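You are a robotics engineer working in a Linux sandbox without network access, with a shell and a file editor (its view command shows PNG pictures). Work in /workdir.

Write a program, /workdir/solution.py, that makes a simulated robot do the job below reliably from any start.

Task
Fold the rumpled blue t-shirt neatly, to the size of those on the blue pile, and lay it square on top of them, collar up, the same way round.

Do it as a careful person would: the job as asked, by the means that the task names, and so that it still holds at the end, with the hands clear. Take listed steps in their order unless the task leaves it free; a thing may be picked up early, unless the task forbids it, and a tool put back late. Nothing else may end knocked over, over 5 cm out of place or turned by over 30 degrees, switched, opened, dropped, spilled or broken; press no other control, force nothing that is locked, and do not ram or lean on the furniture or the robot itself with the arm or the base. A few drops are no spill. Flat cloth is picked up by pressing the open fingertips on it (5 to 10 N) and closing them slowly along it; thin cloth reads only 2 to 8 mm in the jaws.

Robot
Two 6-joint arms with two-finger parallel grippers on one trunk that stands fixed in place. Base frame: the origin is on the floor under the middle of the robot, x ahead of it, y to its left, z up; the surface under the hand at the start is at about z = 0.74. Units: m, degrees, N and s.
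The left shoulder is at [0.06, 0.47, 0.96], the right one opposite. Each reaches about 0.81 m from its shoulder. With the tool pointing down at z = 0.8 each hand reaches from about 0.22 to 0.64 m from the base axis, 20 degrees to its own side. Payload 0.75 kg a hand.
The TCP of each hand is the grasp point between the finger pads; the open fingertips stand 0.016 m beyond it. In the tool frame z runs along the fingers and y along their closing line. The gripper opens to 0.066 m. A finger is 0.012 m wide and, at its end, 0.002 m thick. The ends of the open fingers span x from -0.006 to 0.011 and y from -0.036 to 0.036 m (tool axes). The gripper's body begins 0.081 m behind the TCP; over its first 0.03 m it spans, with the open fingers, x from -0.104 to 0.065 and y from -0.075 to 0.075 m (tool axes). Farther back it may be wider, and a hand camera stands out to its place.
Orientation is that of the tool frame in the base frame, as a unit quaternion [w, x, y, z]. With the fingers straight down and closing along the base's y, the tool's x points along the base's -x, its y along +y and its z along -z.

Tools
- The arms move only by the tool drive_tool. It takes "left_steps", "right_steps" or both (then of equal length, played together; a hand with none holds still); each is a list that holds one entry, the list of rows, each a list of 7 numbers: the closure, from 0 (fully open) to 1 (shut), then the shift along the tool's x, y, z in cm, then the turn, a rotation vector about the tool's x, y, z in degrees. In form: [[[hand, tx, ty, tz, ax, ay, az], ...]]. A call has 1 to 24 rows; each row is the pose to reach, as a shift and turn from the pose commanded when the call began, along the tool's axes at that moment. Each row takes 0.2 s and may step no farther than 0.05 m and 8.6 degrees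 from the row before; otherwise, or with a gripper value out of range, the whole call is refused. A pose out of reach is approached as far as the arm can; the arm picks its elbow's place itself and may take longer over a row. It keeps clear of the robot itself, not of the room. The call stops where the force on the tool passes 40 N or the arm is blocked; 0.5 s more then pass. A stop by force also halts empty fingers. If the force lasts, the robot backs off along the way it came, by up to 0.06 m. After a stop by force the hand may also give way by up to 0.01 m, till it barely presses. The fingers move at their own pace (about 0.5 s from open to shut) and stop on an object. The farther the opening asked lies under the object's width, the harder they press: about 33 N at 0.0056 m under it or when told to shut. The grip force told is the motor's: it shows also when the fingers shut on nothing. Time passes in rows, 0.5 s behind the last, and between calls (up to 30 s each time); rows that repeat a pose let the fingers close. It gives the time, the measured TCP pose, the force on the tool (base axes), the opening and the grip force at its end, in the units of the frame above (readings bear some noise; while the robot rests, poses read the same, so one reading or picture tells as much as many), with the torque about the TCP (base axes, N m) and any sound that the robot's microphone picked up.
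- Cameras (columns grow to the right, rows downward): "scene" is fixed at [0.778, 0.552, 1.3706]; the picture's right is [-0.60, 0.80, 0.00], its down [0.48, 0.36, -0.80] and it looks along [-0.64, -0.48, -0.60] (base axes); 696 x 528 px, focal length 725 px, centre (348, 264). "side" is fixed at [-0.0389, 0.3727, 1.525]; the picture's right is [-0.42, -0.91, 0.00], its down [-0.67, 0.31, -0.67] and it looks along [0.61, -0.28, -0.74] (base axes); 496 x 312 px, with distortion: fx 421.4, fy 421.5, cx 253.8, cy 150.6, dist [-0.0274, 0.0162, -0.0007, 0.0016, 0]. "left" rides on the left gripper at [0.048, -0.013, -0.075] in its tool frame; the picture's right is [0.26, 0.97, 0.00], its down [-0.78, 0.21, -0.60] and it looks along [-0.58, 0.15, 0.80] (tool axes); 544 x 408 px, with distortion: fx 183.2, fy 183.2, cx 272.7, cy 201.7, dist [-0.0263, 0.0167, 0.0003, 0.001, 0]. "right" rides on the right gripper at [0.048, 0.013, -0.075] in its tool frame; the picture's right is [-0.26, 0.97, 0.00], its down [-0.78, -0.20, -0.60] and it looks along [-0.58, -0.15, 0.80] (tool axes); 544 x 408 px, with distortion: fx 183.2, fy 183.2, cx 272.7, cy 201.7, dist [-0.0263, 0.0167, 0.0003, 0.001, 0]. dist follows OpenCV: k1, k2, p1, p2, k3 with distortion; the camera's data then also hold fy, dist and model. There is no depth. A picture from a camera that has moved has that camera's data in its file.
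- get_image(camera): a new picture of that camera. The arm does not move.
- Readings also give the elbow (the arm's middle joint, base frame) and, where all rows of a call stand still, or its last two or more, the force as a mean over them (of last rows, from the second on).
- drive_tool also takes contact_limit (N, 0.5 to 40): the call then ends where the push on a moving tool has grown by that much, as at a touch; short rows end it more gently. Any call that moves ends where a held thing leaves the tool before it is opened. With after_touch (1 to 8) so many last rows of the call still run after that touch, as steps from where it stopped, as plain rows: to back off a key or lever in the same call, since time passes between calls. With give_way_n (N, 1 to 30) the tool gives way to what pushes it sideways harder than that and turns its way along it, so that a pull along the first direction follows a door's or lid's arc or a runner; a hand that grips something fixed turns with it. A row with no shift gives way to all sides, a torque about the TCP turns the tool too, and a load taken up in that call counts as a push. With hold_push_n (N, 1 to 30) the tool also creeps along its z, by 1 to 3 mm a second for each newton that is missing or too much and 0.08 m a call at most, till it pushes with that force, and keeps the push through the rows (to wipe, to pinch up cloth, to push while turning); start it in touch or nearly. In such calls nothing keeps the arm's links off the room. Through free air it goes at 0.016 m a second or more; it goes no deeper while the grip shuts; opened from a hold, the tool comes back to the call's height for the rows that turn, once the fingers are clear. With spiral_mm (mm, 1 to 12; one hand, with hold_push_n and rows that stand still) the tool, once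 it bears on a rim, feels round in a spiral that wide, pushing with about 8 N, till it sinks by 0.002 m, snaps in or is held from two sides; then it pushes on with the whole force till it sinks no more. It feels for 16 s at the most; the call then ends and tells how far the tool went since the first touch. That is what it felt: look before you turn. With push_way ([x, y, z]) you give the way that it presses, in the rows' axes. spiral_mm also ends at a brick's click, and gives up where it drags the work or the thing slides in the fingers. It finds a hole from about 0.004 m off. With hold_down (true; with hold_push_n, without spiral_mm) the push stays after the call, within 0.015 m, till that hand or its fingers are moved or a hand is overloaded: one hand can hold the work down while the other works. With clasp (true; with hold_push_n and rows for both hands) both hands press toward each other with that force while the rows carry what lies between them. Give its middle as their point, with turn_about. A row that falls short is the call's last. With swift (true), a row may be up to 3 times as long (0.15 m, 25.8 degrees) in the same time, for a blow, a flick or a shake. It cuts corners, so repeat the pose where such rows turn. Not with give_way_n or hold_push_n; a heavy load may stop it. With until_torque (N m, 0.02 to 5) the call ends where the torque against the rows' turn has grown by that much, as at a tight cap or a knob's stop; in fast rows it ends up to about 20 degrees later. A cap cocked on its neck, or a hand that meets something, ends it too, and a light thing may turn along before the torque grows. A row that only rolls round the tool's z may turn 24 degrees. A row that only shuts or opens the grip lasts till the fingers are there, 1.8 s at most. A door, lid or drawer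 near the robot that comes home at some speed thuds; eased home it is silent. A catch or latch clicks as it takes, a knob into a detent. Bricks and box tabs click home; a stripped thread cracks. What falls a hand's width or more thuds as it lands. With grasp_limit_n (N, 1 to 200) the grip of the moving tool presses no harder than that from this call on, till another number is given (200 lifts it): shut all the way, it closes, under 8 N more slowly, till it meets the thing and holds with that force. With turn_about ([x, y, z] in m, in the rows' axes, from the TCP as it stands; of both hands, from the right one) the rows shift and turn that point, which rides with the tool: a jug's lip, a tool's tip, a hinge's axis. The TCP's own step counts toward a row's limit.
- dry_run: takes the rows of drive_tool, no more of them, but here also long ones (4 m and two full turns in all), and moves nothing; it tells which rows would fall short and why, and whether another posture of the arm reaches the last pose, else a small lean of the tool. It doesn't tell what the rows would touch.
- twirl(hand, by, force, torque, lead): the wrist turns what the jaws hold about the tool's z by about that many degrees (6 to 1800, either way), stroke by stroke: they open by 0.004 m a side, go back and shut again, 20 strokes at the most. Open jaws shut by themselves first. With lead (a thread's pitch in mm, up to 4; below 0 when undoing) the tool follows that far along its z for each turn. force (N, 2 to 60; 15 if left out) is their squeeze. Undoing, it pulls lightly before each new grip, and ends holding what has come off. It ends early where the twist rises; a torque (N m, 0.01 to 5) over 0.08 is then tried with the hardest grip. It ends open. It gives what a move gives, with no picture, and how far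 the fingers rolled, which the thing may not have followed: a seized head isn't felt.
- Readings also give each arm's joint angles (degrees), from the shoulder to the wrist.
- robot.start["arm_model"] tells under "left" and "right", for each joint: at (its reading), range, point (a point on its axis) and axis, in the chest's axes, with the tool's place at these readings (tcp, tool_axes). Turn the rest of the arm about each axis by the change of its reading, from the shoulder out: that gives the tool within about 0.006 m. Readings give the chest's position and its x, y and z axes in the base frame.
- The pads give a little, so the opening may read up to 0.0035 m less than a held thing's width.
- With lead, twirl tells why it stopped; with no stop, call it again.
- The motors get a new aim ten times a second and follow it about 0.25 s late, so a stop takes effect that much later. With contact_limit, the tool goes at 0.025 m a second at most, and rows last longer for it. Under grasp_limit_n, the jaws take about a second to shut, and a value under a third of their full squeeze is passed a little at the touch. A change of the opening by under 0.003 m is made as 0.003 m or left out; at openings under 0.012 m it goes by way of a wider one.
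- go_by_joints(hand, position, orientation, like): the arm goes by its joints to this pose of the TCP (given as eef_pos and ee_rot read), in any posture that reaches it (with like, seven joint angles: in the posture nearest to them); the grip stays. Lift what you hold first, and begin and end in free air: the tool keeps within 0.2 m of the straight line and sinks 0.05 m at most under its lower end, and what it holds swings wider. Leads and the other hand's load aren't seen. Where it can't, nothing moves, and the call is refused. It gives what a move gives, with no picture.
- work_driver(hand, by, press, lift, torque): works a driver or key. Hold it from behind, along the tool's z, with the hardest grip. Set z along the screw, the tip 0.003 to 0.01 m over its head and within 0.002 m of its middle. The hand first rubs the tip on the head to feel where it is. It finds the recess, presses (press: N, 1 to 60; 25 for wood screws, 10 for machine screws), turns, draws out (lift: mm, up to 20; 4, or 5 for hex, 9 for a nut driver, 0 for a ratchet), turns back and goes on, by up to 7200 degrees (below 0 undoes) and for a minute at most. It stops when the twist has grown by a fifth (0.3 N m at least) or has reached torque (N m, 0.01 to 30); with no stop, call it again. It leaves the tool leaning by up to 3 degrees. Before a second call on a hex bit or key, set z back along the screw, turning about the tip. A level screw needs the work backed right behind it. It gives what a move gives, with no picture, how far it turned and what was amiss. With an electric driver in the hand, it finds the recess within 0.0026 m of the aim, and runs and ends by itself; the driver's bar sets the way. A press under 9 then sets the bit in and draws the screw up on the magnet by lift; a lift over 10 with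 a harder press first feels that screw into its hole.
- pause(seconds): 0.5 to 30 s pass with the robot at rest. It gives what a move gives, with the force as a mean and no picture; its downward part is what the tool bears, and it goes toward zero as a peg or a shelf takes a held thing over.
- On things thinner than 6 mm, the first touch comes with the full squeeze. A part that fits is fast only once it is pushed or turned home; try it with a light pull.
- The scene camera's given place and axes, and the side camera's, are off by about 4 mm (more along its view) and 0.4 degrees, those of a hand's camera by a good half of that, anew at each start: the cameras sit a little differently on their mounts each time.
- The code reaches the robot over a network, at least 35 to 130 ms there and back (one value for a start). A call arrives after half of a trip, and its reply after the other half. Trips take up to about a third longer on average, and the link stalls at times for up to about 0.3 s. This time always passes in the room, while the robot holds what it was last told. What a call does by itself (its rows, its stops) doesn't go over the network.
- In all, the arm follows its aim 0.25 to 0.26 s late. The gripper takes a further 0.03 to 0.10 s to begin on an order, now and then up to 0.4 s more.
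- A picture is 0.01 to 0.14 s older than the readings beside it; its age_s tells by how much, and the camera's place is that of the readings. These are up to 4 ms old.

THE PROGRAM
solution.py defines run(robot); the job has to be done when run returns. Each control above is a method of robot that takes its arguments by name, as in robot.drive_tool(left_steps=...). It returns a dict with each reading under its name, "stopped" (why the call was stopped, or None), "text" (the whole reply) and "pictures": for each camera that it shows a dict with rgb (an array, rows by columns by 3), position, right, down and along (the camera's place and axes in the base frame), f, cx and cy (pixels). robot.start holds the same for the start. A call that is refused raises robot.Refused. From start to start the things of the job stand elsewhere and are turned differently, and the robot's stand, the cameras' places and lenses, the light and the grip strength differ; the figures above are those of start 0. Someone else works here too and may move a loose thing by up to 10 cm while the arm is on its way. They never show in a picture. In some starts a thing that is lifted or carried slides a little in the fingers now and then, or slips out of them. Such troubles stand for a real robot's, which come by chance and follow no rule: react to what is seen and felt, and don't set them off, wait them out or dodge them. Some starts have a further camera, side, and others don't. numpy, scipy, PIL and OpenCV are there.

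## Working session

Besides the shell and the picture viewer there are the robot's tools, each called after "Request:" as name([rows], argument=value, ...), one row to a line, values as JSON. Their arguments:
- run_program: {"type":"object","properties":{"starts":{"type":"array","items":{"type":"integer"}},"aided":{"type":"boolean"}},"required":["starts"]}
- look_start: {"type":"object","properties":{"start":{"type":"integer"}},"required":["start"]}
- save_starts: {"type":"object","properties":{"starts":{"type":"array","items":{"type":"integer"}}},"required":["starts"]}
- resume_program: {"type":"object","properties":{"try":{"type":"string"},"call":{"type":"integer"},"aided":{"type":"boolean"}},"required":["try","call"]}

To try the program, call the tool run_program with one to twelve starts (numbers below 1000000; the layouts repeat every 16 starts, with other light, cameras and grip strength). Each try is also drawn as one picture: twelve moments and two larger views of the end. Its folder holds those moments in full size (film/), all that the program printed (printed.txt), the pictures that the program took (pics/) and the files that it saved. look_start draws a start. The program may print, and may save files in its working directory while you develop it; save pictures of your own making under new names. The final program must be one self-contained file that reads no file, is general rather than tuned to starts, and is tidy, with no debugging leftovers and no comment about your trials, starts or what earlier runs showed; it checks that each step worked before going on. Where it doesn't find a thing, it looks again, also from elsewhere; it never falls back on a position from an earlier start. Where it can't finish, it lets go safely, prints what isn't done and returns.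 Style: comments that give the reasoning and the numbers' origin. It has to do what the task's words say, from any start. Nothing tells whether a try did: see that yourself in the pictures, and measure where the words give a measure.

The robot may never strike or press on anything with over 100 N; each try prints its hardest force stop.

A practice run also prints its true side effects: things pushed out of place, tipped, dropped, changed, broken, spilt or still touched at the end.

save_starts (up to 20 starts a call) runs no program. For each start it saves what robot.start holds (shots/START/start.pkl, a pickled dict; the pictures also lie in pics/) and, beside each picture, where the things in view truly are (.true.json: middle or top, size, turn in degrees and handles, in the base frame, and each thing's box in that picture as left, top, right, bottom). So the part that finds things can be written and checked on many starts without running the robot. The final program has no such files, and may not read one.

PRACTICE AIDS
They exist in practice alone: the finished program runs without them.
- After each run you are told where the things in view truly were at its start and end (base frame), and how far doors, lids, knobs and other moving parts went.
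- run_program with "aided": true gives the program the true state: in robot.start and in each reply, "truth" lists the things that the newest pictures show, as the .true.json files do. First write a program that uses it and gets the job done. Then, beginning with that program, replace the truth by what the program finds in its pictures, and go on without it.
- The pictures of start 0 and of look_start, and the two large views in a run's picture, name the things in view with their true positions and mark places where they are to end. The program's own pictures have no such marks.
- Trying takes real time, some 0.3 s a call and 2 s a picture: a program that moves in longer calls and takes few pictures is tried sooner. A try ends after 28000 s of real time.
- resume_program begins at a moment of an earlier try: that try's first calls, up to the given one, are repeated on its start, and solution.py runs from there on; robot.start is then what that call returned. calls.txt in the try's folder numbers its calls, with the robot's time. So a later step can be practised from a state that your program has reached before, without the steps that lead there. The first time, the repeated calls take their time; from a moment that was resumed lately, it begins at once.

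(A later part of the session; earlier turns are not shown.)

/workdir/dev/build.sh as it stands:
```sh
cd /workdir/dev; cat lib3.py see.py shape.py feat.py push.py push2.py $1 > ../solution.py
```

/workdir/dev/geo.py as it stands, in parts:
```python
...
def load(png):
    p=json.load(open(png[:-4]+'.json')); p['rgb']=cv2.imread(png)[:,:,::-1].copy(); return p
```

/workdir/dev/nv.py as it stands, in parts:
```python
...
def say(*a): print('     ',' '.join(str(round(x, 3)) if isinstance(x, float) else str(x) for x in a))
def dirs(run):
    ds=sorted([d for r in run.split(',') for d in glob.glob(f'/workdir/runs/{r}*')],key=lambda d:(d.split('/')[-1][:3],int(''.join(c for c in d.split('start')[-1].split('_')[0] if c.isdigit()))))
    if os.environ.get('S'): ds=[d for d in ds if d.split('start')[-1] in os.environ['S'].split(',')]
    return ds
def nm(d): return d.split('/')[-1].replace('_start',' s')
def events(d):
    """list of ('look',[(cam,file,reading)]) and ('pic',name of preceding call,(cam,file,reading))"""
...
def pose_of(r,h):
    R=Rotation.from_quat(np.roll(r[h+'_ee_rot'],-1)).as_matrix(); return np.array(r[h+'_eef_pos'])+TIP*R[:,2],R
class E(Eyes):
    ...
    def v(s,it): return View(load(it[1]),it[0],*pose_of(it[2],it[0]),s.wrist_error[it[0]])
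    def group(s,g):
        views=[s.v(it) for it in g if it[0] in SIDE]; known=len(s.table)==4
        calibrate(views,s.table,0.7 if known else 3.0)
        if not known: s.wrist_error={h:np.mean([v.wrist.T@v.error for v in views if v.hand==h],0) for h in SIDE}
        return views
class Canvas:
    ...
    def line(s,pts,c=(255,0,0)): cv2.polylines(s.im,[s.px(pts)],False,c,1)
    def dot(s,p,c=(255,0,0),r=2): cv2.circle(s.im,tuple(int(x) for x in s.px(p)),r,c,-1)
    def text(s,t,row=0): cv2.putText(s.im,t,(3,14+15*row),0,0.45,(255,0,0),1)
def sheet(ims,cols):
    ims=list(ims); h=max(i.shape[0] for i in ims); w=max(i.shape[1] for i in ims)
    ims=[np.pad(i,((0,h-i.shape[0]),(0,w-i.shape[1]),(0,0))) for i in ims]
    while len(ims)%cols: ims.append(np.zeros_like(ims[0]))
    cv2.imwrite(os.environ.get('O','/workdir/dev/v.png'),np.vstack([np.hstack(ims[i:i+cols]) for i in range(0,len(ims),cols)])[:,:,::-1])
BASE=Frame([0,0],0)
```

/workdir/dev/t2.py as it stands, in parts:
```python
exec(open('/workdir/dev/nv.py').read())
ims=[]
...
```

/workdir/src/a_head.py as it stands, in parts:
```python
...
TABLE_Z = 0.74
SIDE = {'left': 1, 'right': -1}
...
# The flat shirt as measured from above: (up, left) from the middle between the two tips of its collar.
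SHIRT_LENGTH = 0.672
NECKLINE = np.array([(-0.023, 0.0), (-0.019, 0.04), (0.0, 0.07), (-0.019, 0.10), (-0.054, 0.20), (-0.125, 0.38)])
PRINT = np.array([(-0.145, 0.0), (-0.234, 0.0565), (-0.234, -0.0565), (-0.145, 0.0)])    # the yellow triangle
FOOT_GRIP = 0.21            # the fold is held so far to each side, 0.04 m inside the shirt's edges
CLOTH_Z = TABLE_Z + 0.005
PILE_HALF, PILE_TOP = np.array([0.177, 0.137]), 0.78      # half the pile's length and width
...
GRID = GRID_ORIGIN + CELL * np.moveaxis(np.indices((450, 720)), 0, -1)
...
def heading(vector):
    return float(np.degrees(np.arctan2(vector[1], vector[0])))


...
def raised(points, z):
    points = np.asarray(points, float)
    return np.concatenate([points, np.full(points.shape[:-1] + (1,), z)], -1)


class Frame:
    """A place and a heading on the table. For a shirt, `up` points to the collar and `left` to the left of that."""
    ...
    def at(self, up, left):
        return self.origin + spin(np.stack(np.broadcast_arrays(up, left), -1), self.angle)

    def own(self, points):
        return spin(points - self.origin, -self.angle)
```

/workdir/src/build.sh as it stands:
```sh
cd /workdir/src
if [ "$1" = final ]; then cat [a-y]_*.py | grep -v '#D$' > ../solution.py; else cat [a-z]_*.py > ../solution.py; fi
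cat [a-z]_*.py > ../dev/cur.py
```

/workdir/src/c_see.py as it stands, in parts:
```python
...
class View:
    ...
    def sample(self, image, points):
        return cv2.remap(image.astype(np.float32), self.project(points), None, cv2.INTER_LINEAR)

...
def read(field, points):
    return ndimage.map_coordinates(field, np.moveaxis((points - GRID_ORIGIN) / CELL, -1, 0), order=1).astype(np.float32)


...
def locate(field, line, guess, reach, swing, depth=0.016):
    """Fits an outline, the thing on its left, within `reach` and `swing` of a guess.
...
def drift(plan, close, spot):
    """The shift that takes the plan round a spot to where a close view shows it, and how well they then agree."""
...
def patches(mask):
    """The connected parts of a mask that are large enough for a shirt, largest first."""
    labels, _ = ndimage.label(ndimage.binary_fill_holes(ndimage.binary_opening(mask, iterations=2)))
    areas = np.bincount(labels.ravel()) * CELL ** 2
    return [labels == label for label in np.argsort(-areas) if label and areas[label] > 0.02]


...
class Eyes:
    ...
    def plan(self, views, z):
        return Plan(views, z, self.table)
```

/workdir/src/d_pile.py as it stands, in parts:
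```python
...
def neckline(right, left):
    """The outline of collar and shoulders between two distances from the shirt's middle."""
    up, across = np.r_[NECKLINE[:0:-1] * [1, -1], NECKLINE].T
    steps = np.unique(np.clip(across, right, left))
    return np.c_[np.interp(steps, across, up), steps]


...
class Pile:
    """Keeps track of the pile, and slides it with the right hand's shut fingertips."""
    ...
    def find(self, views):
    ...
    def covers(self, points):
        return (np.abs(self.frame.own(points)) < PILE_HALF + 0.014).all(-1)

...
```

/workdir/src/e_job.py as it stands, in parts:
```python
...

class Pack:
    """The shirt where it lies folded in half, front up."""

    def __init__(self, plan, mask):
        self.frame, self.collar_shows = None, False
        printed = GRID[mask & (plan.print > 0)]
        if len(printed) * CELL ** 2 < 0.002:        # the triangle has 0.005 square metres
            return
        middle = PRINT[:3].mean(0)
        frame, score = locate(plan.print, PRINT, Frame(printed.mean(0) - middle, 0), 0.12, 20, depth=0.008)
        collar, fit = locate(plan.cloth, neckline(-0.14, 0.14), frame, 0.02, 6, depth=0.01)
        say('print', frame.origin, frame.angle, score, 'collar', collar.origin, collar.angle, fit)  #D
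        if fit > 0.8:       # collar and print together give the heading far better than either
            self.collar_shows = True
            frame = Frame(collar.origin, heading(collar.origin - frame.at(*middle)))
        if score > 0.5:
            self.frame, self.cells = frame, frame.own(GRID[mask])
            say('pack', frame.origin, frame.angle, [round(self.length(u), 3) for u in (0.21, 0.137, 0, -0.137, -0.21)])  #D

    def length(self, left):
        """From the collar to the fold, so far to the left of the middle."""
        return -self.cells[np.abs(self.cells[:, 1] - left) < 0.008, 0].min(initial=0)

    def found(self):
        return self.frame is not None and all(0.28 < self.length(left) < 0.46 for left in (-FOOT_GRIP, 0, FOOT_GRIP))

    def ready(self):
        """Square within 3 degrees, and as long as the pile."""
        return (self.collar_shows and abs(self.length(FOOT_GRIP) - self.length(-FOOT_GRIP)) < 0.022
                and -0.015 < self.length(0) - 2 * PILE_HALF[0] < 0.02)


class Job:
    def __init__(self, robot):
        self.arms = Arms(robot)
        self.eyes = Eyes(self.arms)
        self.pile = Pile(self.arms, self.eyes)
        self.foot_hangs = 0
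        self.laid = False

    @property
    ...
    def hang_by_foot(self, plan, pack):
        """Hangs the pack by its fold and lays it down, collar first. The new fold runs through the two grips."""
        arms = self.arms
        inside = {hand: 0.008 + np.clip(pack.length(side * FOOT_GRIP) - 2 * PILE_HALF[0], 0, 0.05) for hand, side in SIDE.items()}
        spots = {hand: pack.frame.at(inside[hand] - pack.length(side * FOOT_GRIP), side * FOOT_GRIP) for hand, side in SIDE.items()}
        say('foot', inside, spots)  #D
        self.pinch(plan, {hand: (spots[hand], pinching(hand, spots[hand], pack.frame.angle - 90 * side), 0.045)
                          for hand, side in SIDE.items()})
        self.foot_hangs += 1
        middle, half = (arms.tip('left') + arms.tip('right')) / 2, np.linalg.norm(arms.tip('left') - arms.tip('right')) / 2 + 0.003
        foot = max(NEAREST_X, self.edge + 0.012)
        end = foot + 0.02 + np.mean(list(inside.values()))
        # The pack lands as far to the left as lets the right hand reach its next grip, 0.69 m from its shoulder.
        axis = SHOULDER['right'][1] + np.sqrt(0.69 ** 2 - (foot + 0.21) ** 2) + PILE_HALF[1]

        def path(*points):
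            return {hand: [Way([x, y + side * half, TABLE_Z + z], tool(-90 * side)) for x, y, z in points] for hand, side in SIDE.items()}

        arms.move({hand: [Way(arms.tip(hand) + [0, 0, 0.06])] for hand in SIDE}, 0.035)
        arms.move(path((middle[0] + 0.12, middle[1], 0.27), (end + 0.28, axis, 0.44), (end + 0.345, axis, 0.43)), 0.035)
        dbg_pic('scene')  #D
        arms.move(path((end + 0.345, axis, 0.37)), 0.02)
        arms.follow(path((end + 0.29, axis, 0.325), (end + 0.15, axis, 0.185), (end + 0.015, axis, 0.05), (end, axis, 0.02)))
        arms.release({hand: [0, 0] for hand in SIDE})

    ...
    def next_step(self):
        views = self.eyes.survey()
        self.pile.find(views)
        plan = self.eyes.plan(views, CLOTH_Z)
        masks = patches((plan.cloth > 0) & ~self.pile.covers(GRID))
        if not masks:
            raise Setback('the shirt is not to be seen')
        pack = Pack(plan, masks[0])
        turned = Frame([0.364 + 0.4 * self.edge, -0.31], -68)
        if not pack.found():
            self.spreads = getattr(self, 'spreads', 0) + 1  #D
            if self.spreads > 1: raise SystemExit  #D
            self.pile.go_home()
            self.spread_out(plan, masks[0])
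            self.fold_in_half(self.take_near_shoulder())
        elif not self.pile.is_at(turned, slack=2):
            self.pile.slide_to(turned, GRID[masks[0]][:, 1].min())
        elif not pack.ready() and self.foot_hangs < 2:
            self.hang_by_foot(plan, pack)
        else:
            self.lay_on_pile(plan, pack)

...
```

View /workdir/dev/v.png

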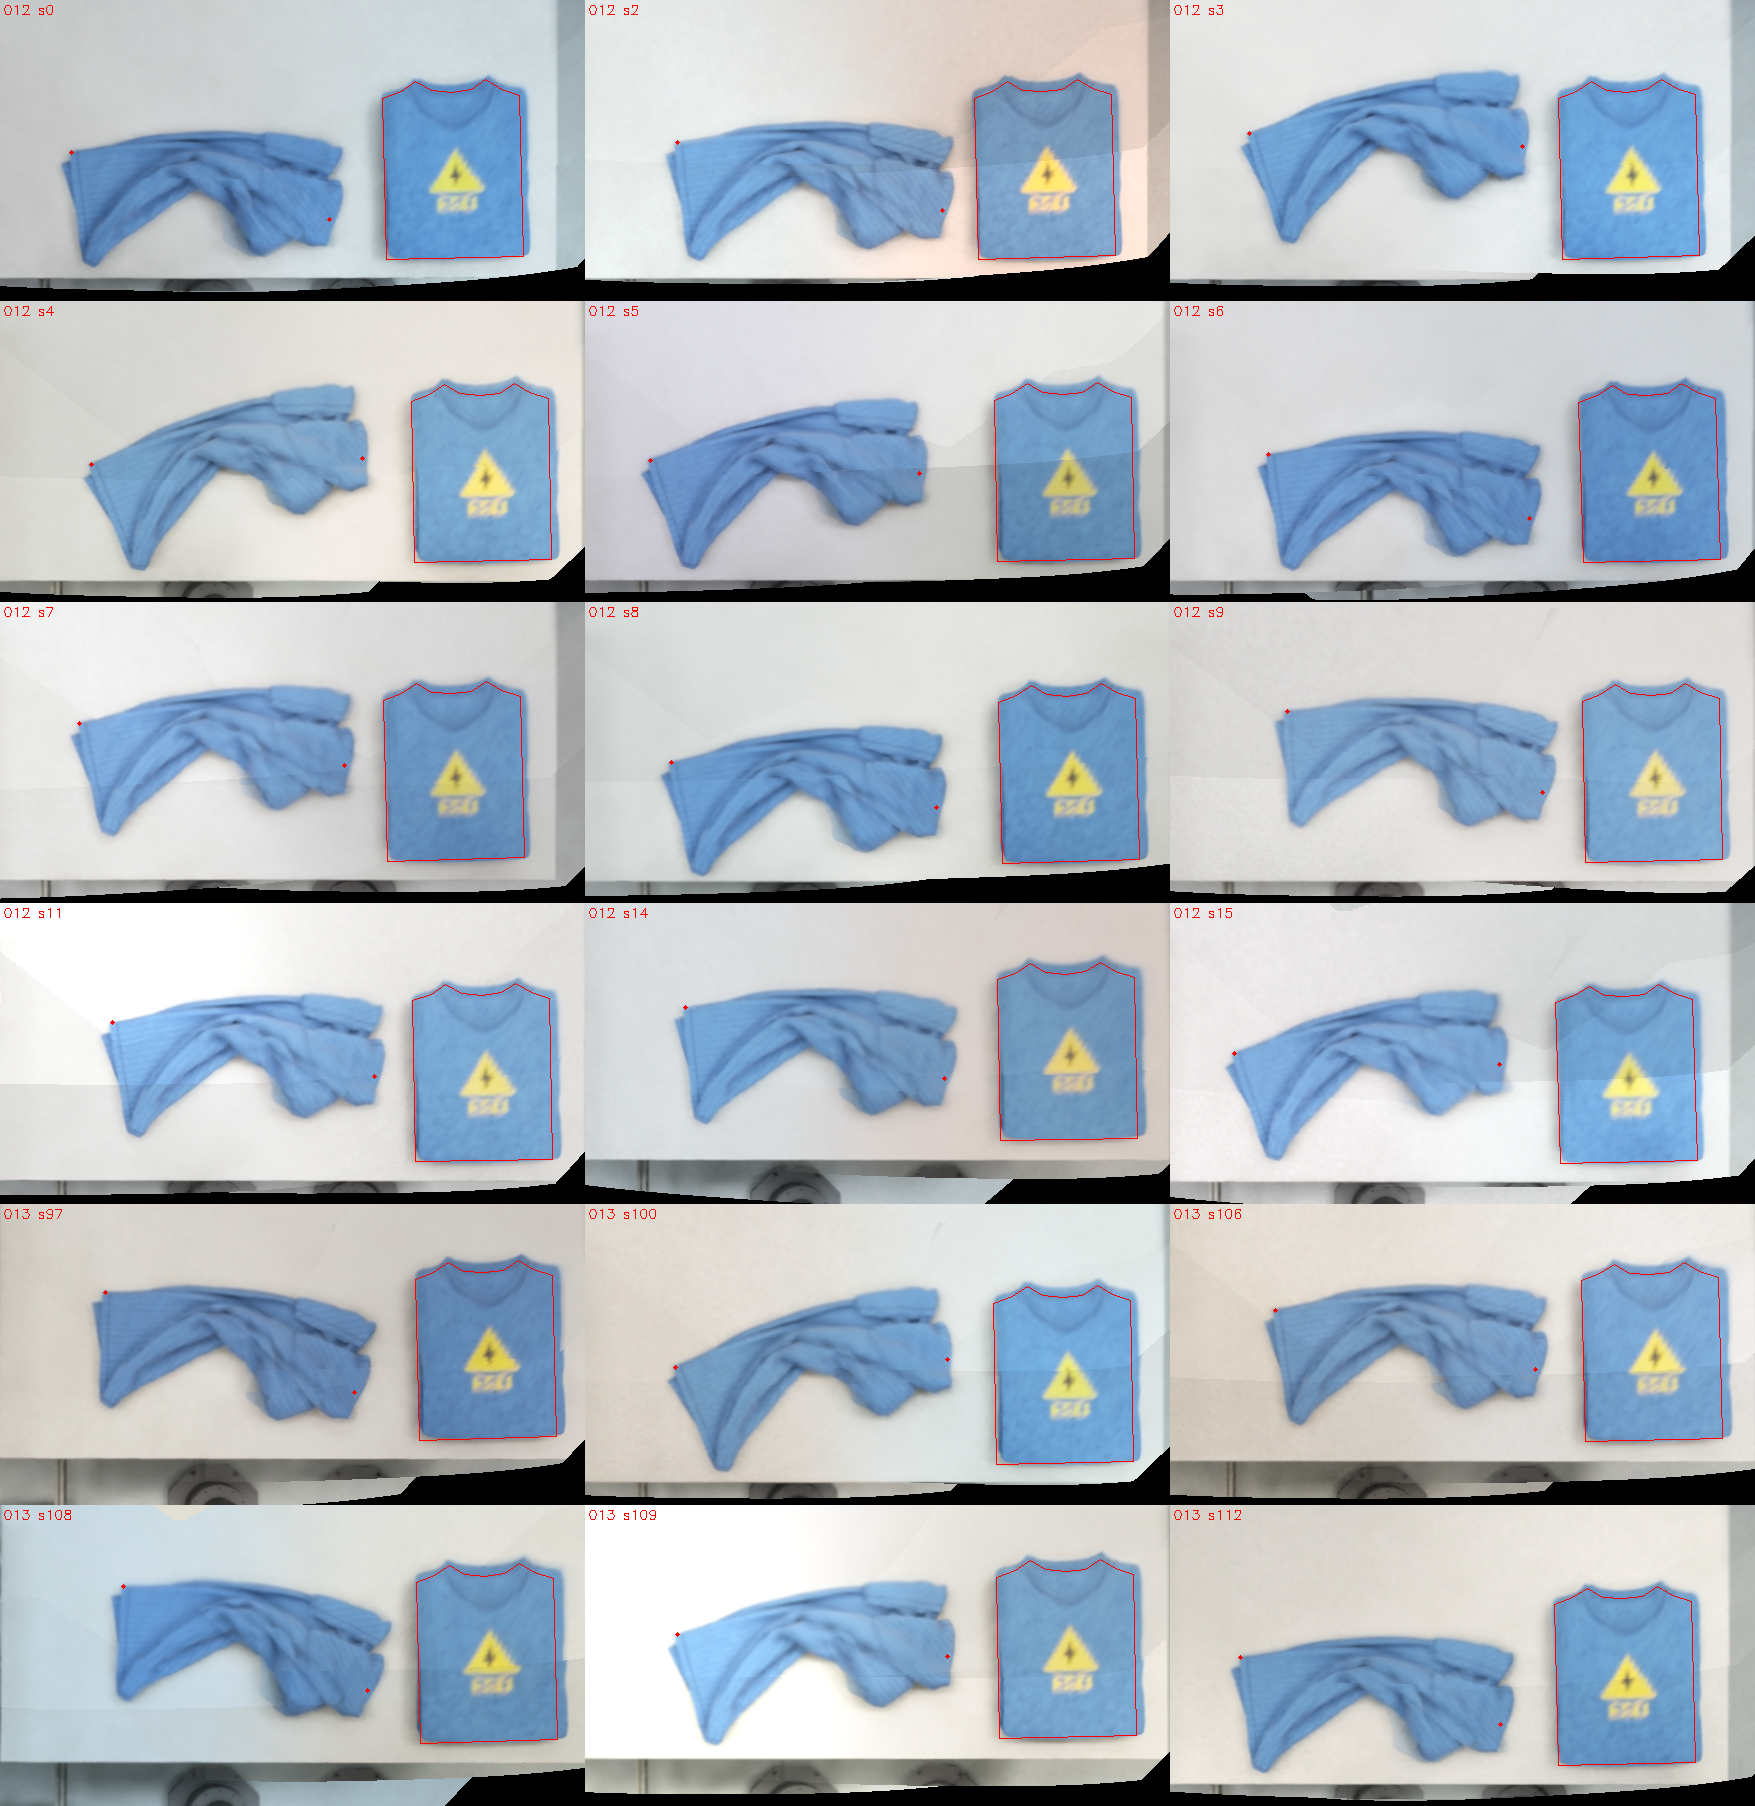

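```bash
cd /workdir; cat > dev/t3.py <<'EOF'
exec(open('/workdir/dev/nv.py').read())
ims=[]
for d in dirs(sys.argv[1]):
    L=[g for k,g in events(d) if k=='look']; e=E(); V=e.group(L[0]); p=Pile(None,e); print(nm(d)); p.find(V); edge=e.table[0,-1]
    for k,g in enumerate(L[1:int(sys.argv[2])],1):
        hands=[it[0] for it in g if it[0] in SIDE]
        if 'left' not in hands: continue
        V=e.group(g); plan=e.plan(V,CLOTH_Z); cv=Canvas(V,0.745,BASE,(0.2,0.75),(-0.2,0.55),0.002); cv.text(nm(d)+f' L{k}')
        if 'right' not in hands:
            plan.cloth[p.covers(GRID)]=0
            f,s=locate(plan.cloth,neckline(-0.26,0.07),Frame([edge+0.31,-0.03],-90),0.15,45); cv.line(f.at(*neckline(-0.26,0.07).T)); cv.text(f'{s:.2f}',1); print('   neck',f.origin,f.angle,s)
        else:
            ms=patches((plan.cloth>0)&~p.covers(GRID)); K=Pack(plan,ms[0])
            if K.frame:
                cv.line(K.frame.at(*PRINT.T)); cv.line(K.frame.at(*neckline(-0.14,0.14).T)); cv.text(f'{K.found()} {K.collar_shows} {K.ready()}',1)
                for u in (-0.21,-0.137,0,0.21): cv.dot(K.frame.at(-K.length(u),u))
        ims.append(cv.im)
sheet(ims,5)
EOF
python dev/t3.py 013 4; O=/workdir/dev/v2.png python dev/t3.py 012 4 | grep -v pile
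```

```text
013 s97
      pile [ 0.509 -0.351] 1.5 score 0.8829788
   neck [ 0.54 -0.03] -117.0 0.7614362
013 s100
      pile [ 0.46  -0.336] 1.0 score 0.8558866
   neck [ 0.553 -0.066] -86.5 0.7801733
      print [0.678 0.205] 2.5 0.5779536 collar [0.643 0.23 ] 10.5 0.07434742
      pack [0.678 0.205] 2.5 [0.351, 0.362, 0.372, 0.374, 0.375]
      print [0.599 0.198] 4.5 0.6730199 collar [0.595 0.196] 2.5 0.8456944
      pack [0.595 0.196] 3.968 [0.338, 0.346, 0.354, 0.363, 0.362]
013 s106
      pile [ 0.506 -0.342] 1.5 score 0.86617625
   neck [ 0.57  -0.073] -87.0 0.8183009
      print [0.695 0.186] -1.0 0.5231735 collar [0.669 0.215] 2.5 0.48427716
      pack [0.695 0.186] -1.0 [0.345, 0.354, 0.349, 0.341, 0.332]
      print [0.622 0.183] 3.5 0.66318905 collar [0.618 0.181] 1.5 0.79907936
      pack [0.622 0.183] 3.5 [0.34, 0.349, 0.357, 0.363, 0.37]
013 s108
      pile [ 0.505 -0.352] 1.5 score 0.77784544
   neck [ 0.527 -0.024] -119.5 0.75147355
      print [0.68  0.231] 14.0 0.5149723 collar [0.66  0.258] 6.5 0.4612933
      pack [0.68  0.231] 14.0 [0.29, 0.299, 0.327, 0.364, 0.316]
      print [0.668 0.158] 10.0 0.37030354 collar [0.672 0.184] 7.0 0.53027517
013 s109
      pile [ 0.514 -0.342] 1.0 score 0.86917716
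   neck [ 0.606 -0.07 ] -85.5 0.86850744
      print [0.725 0.229] 4.5 0.6786691 collar [0.69  0.253] 8.5 0.07837759
      pack [0.725 0.229] 4.5 [0.338, 0.348, 0.361, 0.371, 0.373]
      print [0.655 0.208] 5.5 0.64301896 collar [0.649 0.228] 8.5 0.7821552
      pack [0.655 0.208] 5.5 [0.345, 0.356, 0.371, 0.379, 0.376]
013 s112
      pile [ 0.46  -0.289] 1.5 score 0.8898203
   neck [ 0.708 -0.099] -134.5 0.2774144
012 s0
   neck [ 0.547 -0.064] -86.0 0.7911174
      print [0.659 0.187] -1.5 0.4882339 collar [0.625 0.162] -9.5 0.011552497
012 s2
   neck [ 0.55  -0.064] -90.0 0.8140817
      print [0.652 0.194] 0.0 0.511454 collar [0.619 0.167] -8.0 0.011552497
      pack [0.652 0.194] 0.0 [0.374, 0.378, 0.38, 0.37, 0.366]
012 s3
   neck [ 0.548 -0.074] -85.5 0.7893408
      print [0.647 0.192] -2.5 0.46940503 collar [0.615 0.22 ] 5.5 0.05702765
012 s4
   neck [ 0.547 -0.056] -86.5 0.7858194
      print [0.644 0.231] 6.5 0.59472716 collar [0.611 0.25 ] 10.5 0.12107108
      pack [0.644 0.231] 6.5 [0.351, 0.361, 0.378, 0.391, 0.395]
012 s5
   neck [ 0.54 -0.07] -90.0 0.82115537
012 s6
   neck [ 0.569 -0.087] -84.5 0.81244797
      print [0.65  0.177] -0.5 0.49828422 collar [0.617 0.151] -8.5 0.015682867
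012 s7
   neck [ 0.529 -0.075] -93.0 0.87236387
      print [0.647 0.184] -3.5 0.4753252 collar [0.612 0.159] -11.5 0.066175185
012 s8
   neck [ 0.521 -0.064] -88.5 0.8433932
      print [0.648 0.194] 0.0 0.46382818 collar [0.616 0.207] 4.0 0.07125433
012 s9
   neck [ 0.538 -0.07 ] -90.0 0.92297125
      print [0.65 0.18] 0.0 0.4520388 collar [0.617 0.154] -8.0 0.016563367
012 s11
   neck [ 0.531 -0.072] -91.0 0.88077027
012 s14
   neck [ 0.542 -0.061] -90.0 0.8139837
      print [0.662 0.182] 4.0 0.5177348 collar [0.629 0.193] 8.0 0.052424204
      pack [0.662 0.182] 4.0 [0.357, 0.362, 0.368, 0.371, 0.37]
012 s15
   neck [ 0.549 -0.078] -87.0 0.76637745
      print [0.654 0.181] -0.5 0.4617531 collar [0.62  0.155] -8.5 0.013100445
```

View /workdir/dev/v.png

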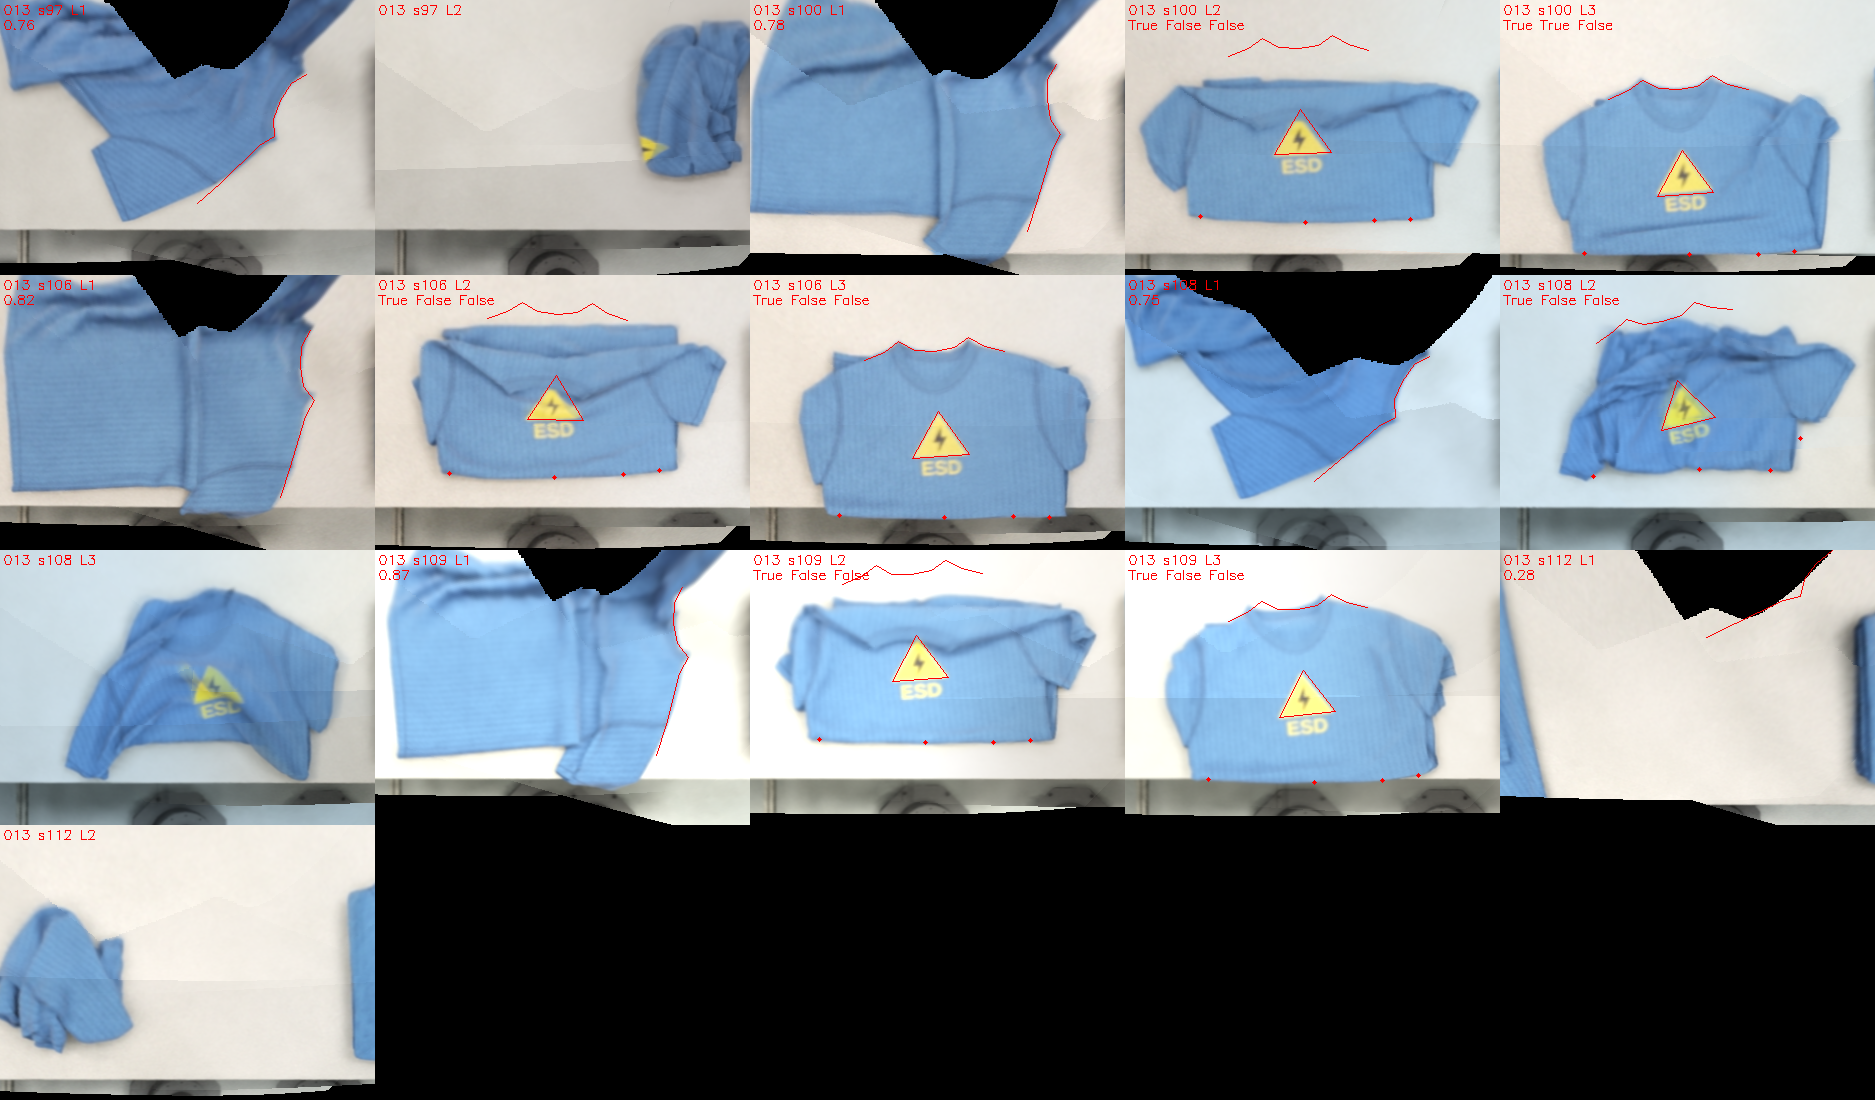

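View /workdir/dev/v2.png

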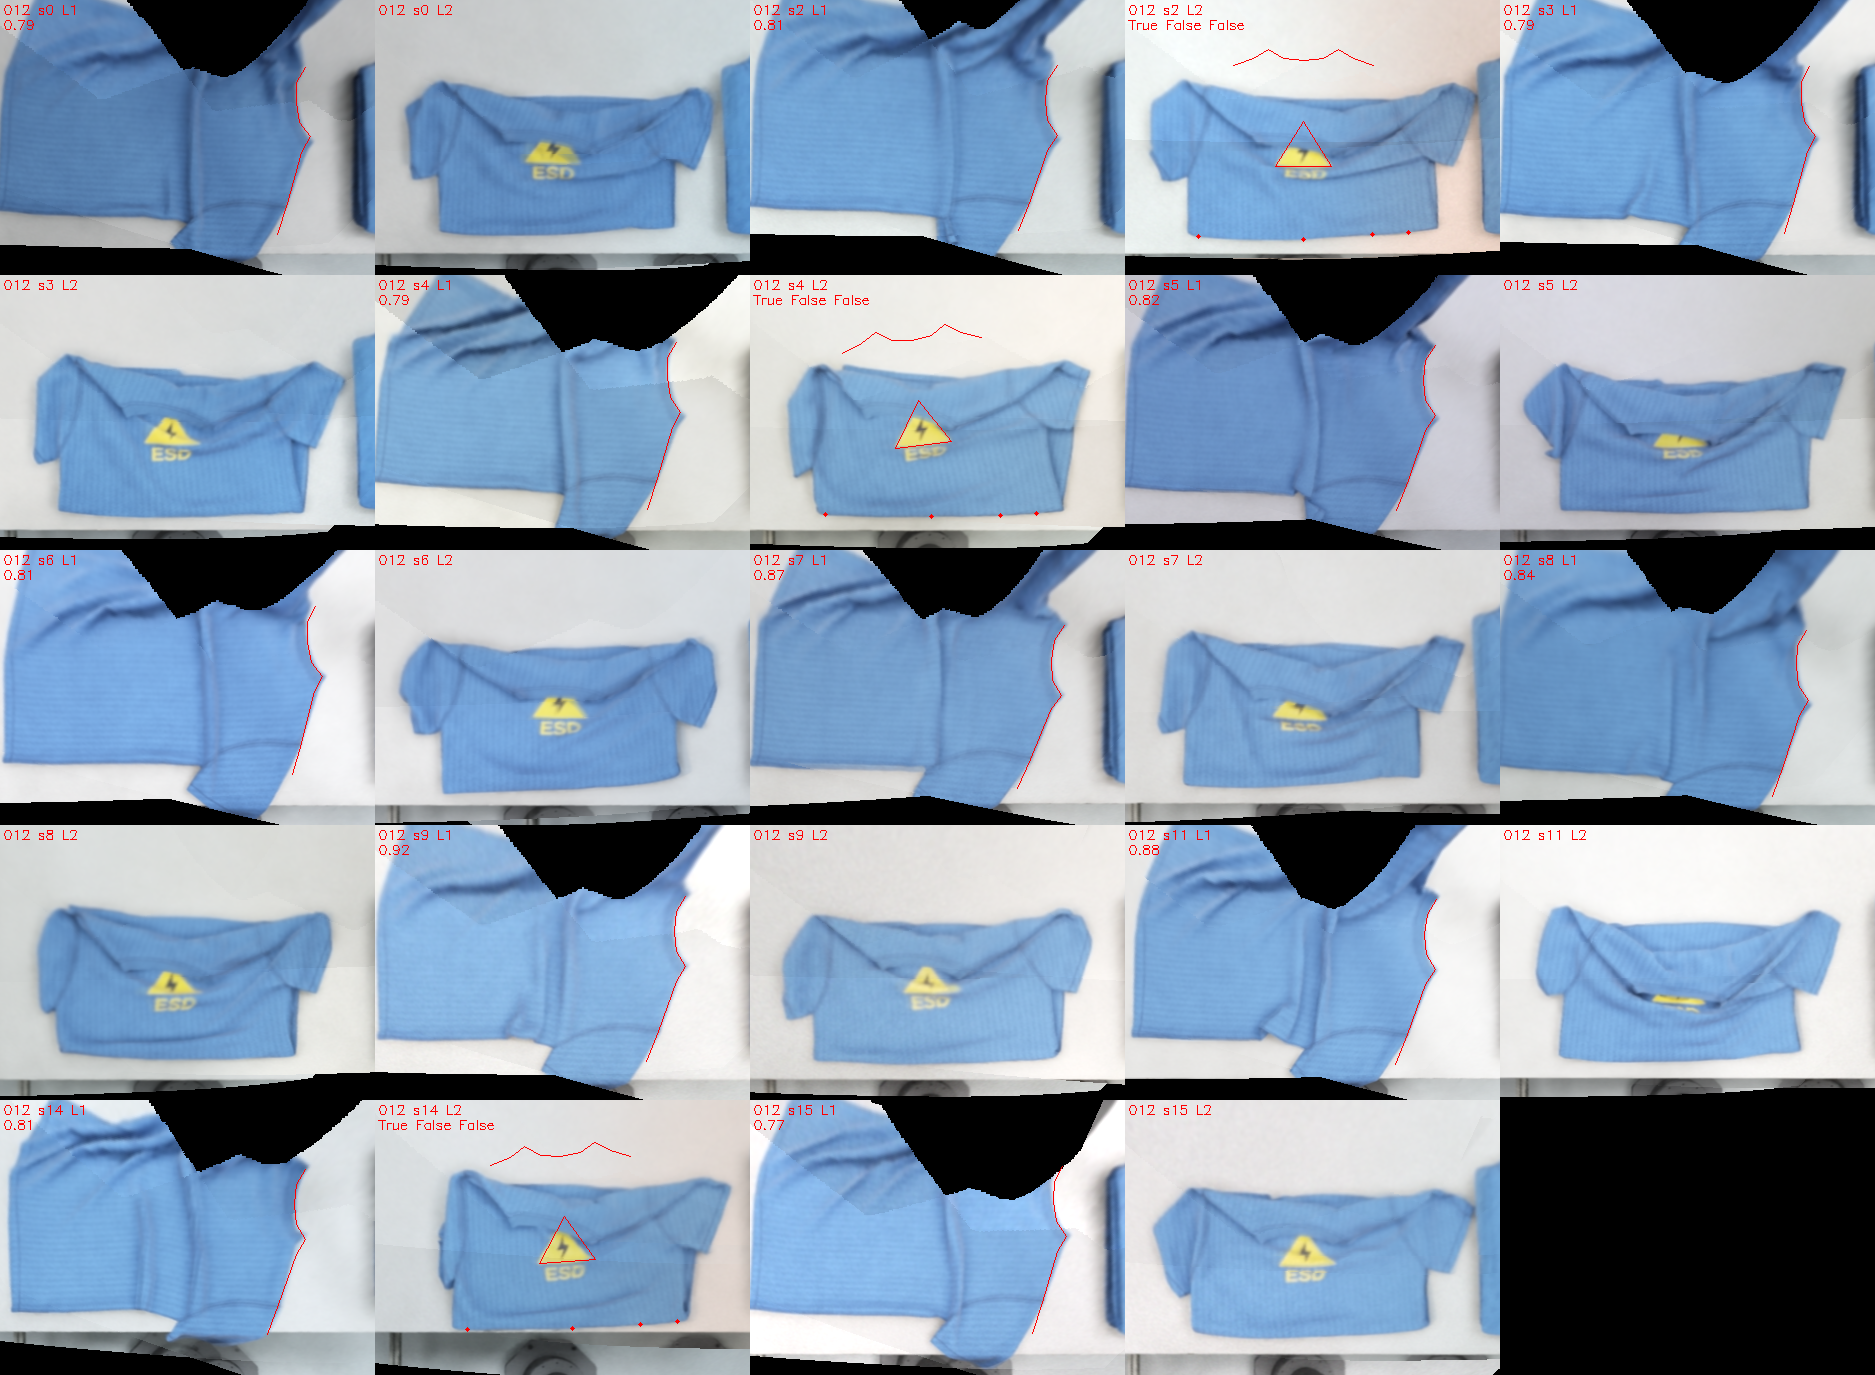

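```bash
cd /workdir; python - <<'EOF'
p='/workdir/src/e_job.py'; t=open(p).read()
a=t.index('class Pack:'); b=t.index('class Job:')
t=t[:a]+'''class Pack:
    """The shirt where it lies folded in half, front up, with the fold toward the robot."""

    def __init__(self, plan, mask):
        cells, printed = GRID[mask], GRID[mask & (plan.print > 0)]
        lower_edge = np.array([(0.08, 1), (0, 1), (0, -1), (0.08, -1)]) * [1, SHIRT_WIDTH / 2]
        foot, score = locate(plan.cloth, lower_edge, Frame([cells[:, 0].min(), cells[:, 1].mean()], 0), 0.08, 16, depth=0.03)
        self.found = score > 0.6 and len(printed) > 0
        self.frame = Frame(foot.at(2 * PILE_HALF[0], 0), foot.angle)
        collar, fit = locate(plan.cloth, neckline(-0.14, 0.14), self.frame, 0.06, 10, depth=0.01)
        self.collar_shows = self.found and fit > 0.7
        if self.collar_shows:       # collar and print together give the shirt's true middle line
            self.frame = Frame(collar.origin, heading(collar.origin - printed.mean(0)))
        self.cells = self.frame.own(cells)
        say('pack foot', foot.origin, foot.angle, score, 'collar', collar.origin, collar.angle, fit, 'frame', self.frame.angle, [round(self.length(u), 3) for u in (0.21, 0.137, 0, -0.137, -0.21)], 'print', len(printed) and self.frame.own(printed.mean(0)))  #D

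    def length(self, left):
        """From the collar to the fold, so far to the left of the middle."""
        return -self.cells[np.abs(self.cells[:, 1] - left) < 0.008, 0].min(initial=0)

    def ready(self):
        """Square within 2.5 degrees, and as long as the pile."""
        return (self.collar_shows and abs(self.length(FOOT_GRIP) - self.length(-FOOT_GRIP)) < 0.018
                and self.length(0) < 2 * PILE_HALF[0] + 0.02)


'''+t[b:]
t=t.replace("if not pack.found():","if not pack.found:")
t=t.replace('''        inside = {hand: 0.008 + np.clip(pack.length(side * FOOT_GRIP) - 2 * PILE_HALF[0], 0, 0.05) for hand, side in SIDE.items()}
''','''        lengths = {hand: pack.length(side * FOOT_GRIP) for hand, side in SIDE.items()}
        wanted = min(2 * PILE_HALF[0] + 0.005, *lengths.values()) if pack.collar_shows else np.inf
        inside = {hand: 0.008 + np.clip(length - wanted, 0, 0.05) for hand, length in lengths.items()}
''')
t=t.replace("inside[hand] - pack.length(side * FOOT_GRIP), side","inside[hand] - lengths[hand], side")
open(p,'w').write(t)
p='/workdir/src/a_head.py'; t=open(p).read()
t=t.replace("SHIRT_LENGTH = 0.672","SHIRT_LENGTH, SHIRT_WIDTH = 0.672, 0.494")
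open(p,'w').write(t)
p='/workdir/dev/t3.py'; t=open(p).read()
t=t.replace("cv.line(K.frame.at(*PRINT.T)); ","").replace("K.found()","K.found")
open(p,'w').write(t)
EOF
bash src/build.sh; python dev/t3.py 013,012 4 | grep -v -E "pile|neck "
cat > dev/t4.py <<'EOF'
exec(open('/workdir/dev/nv.py').read())
# close-ups against the plan
ims=[]
for d in dirs(sys.argv[1]):
    e=E(); lg={x[0]:x for x in pickle.load(open(d+'/log.pkl','rb'))}; out=[]
    for k,g in events(d):
        if k=='look':
            if g: plan=e.plan(e.group(g),CLOTH_Z)
        elif k in('down','pinch') and g[0][0] in SIDE:
            it=g[0]; v=e.v(it); spot=pose_of(it[2],it[0])[0]; sh,ag=drift(plan,e.plan([v],CLOTH_Z),spot[:2]); out.append(f'{it[0][0]} {(sh*1000).round()} {ag:.2f}')
            cv=Canvas([v],CLOTH_Z,Frame(spot[:2],0),(-0.08,0.08),(-0.08,0.08),0.001,0)
            for c in cv2.findContours((plan.cloth>0).astype(np.uint8),cv2.RETR_LIST,cv2.CHAIN_APPROX_NONE)[0]: cv.line(GRID[c[:,0,1],c[:,0,0]]+sh)
            cv.dot(spot); cv.text(nm(d)[4:]+' '+out[-1]); ims.append(cv.im)
    print(nm(d),' | '.join(out))
sheet(ims,int(sys.argv[2]))
EOF
O=/workdir/dev/v2.png python dev/t4.py 013 7
```

```text
012 s0
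      pack foot [0.284 0.19 ] 2.5 0.8638163 collar [0.578 0.255] 2.0 0.5000235 frame 2.5 [0.345, 0.352, 0.356, 0.35, 0.354] print [-0.199  0.001]
012 s2
      pack foot [0.276 0.174] 2.0 0.9250069 collar [0.571 0.17 ] 2.5 0.4651681 frame 2.0 [0.347, 0.354, 0.356, 0.353, 0.348] print [-0.198  0.017]
012 s3
      pack foot [0.27  0.185] 0.5 0.92916954 collar [0.57  0.157] -9.5 0.4982395 frame 0.5 [0.348, 0.355, 0.356, 0.353, 0.35] print [-0.192  0.026]
012 s4
      pack foot [0.27 0.17] 0.5 0.94418055 collar [0.575 0.249] -5.0 0.54822487 frame 0.5 [0.35, 0.353, 0.354, 0.353, 0.35] print [-0.192  0.036]
012 s5
      pack foot [0.278 0.183] 0.0 0.95481926 collar [0.554 0.22 ] 8.0 0.26199043 frame 0.0 [0.35, 0.354, 0.358, 0.354, 0.35] print [-0.215  0.013]
012 s6
      pack foot [0.275 0.17 ] 3.0 0.8911058 collar [0.575 0.146] 1.5 0.536629 frame 3.0 [0.352, 0.353, 0.356, 0.354, 0.347] print [-0.196  0.005]
012 s7
      pack foot [0.284 0.199] 3.5 0.85517657 collar [0.579 0.217] 2.5 0.5170348 frame 3.5 [0.346, 0.352, 0.358, 0.352, 0.353] print [-0.212 -0.004]
012 s8
      pack foot [0.286 0.202] -1.0 0.8745547 collar [0.587 0.248] 1.0 0.50400937 frame -1.0 [0.348, 0.355, 0.356, 0.354, 0.348] print [-0.21  0.01]
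012 s9
      pack foot [0.276 0.174] 1.0 0.93834376 collar [0.572 0.209] 0.5 0.53185177 frame 1.0 [0.348, 0.352, 0.354, 0.353, 0.35] print [-0.196  0.018]
012 s11
      pack foot [0.282 0.192] 2.0 0.8604145 collar [0.574 0.17 ] 0.0 0.51105803 frame 2.0 [0.345, 0.353, 0.356, 0.353, 0.347] print [-0.235  0.001]
012 s14
      pack foot [0.298 0.151] 2.0 0.88658 collar [0.6   0.172] -0.5 0.4686206 frame 2.0 [0.353, 0.356, 0.356, 0.355, 0.351] print [-0.201  0.018]
012 s15
      pack foot [0.28  0.176] 1.5 0.8560035 collar [0.577 0.229] 3.5 0.51767033 frame 1.5 [0.347, 0.353, 0.356, 0.354, 0.348] print [-0.191  0.011]
013 s97
      pack foot [ 0.37 -0.17] -14.5 0.4384666 collar [ 0.709 -0.329] -7.5 0.41637808 frame -14.5 [0.316, 0.359, 0.294, -0.0, -0.0] print [-0.315  0.187]
013 s100
      pack foot [0.308 0.179] 0.0 0.9082074 collar [0.61  0.241] 0.0 0.516913 frame 0.0 [0.346, 0.352, 0.356, 0.352, 0.35] print [-0.195  0.022]
      pack foot [0.244 0.156] 1.0 0.8025766 collar [0.597 0.196] 3.0 0.841395 frame 3.225 [0.342, 0.349, 0.356, 0.363, 0.361] print [-0.203  0.   ]
013 s106
      pack foot [0.348 0.187] 1.5 0.8672119 collar [0.668 0.266] 0.5 0.5171722 frame 1.5 [0.342, 0.354, 0.356, 0.353, 0.347] print [-0.218  0.006]
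      pack foot [0.266 0.162] 0.0 0.56385046 collar [0.619 0.182] 2.0 0.7976324 frame 0.0 [0.35, 0.354, 0.354, 0.352, 0.354] print [-0.204  0.01 ]
013 s108
      pack foot [0.358 0.191] 1.5 0.8045472 collar [0.66  0.266] 7.5 0.52905375 frame 1.5 [0.361, 0.343, 0.35, 0.352, 0.358] print [-0.235 -0.013]
      pack foot [0.368 0.138] 2.0 0.5954078 collar [0.671 0.192] 8.0 0.56015795 frame 2.0 [0.423, 0.355, 0.352, 0.417, 0.417] print [-0.253 -0.018]
013 s109
      pack foot [0.366 0.187] 0.0 0.93747175 collar [0.665 0.249] 8.0 0.49761105 frame 0.0 [0.35, 0.352, 0.354, 0.354, 0.352] print [-0.2    0.026]
      pack foot [0.292 0.175] 1.0 0.7373808 collar [0.651 0.229] 8.5 0.7784484 frame 10.188 [0.33, 0.345, 0.372, 0.39, 0.391] print [-0.206  0.   ]
013 s112
      pack foot [0.311 0.331] -12.0 0.3641084 collar [0.597 0.332] -6.0 0.12161695 frame -12.0 [0.354, 0.387, 0.347, -0.0, -0.0] print 0
013 s97 l [6. 4.] 0.99 | r [-4.  2.] 0.96 | l [-6.  2.] 1.00
013 s100 l [-2. -2.] 1.00 | r [-0. -8.] 0.98 | l [-30. -30.] -0.02 | l [ -2. -10.] 0.99 | r [ 2. -6.] 1.00 | r [ 8. -0.] 0.98
013 s106 l [4. 4.] 1.00 | r [-2.  6.] 0.95 | l [-30. -30.] 0.12 | l [ 4. -2.] 0.99 | r [-2. -2.] 1.00 | r [10. -4.] 0.93 | l [16. -0.] 0.89
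013 s108 l [12.  4.] 0.99 | r [2. 4.] 0.96 | l [-2. -0.] 0.99 | l [-4.  2.] 0.95 | r [ 2. -0.] 0.98 | l [2. 4.] 0.74
013 s109 l [-0. -0.] 0.99 | r [-2. -6.] 0.96 | l [-30. -30.] 0.16 | l [-4. -8.] 1.00 | r [-0. -2.] 1.00 | r [ 2. -0.] 0.85 | l [10. 12.] 0.98
013 s112 l [ 2. -2.] 1.00 | r [-2.  4.] 0.97 | l [ 2. -6.] 1.00
```

View /workdir/dev/v2.png

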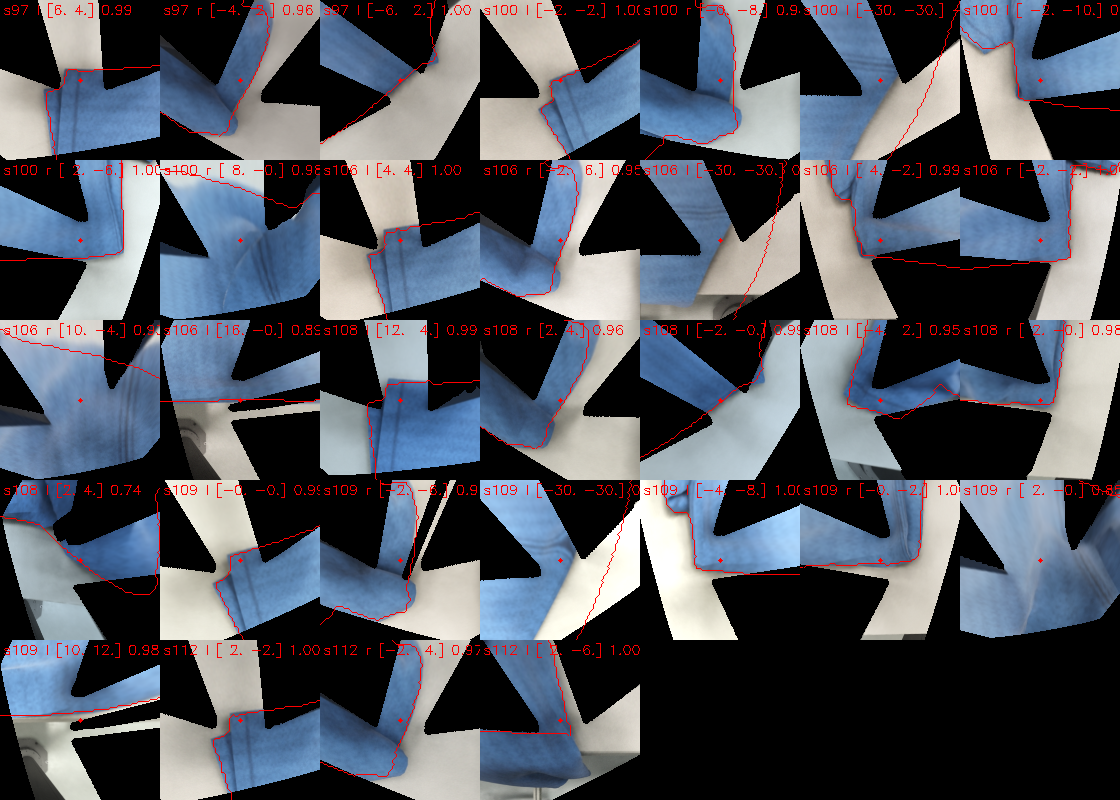

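```bash
cd /workdir; cat > dev/t5.py <<'EOF'
exec(open('/workdir/dev/nv.py').read())
for d in dirs(sys.argv[1]):
    e=E(); out={'left':[],'right':[]}
    for k,g in events(d)[:12]:
        for it in g:
            if it[0] not in SIDE: continue
            v=e.v(it); seen=v.sample(v.rgb, raised(GRID[100:375:5, 95:595:5], TABLE_Z)).reshape(-1, 3); seen=seen[seen.min(1)>0.5]; level=seen.min(1)
            w=np.median(seen[level >= 0.85 * np.percentile(level, 95)], 0) if len(seen) else np.zeros(3)
            out[it[0]].append(f'{k[:4]}{w.round().astype(int)}')
    for h in out: print(nm(d),h,' '.join(out[h]))
EOF
S=100,109,108 python dev/t5.py 013
```

```text
013 s100 left look[213 205 197] look[218 210 201] down[215 207 197] look[239 230 220] look[214 206 198] down[145 167 192] look[220 212 203] look[215 207 198] down[233 226 219]
013 s100 right look[200 208 207] look[214 223 222] down[198 206 206] look[199 207 207] look[211 220 220] down[200 208 210]
013 s108 left look[184 201 210] look[195 212 223] down[173 188 197] look[206 224 235] look[187 204 213] down[171 187 195] look[201 219 230] look[200 218 229] down[171 187 196]
013 s108 right look[198 195 185] look[216 213 203] down[215 212 203] look[220 217 206] look[221 217 207] down[194 191 179]
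013 s109 left look[256 256 255] look[256 256 256] down[235 235 224] look[255 255 246] look[256 256 255] down[183 213 239] look[256 256 256] look[256 256 256] down[254 254 246]
013 s109 right look[228 223 213] look[209 205 196] down[224 219 211] look[209 205 196] look[236 231 221] down[196 192 185]
```

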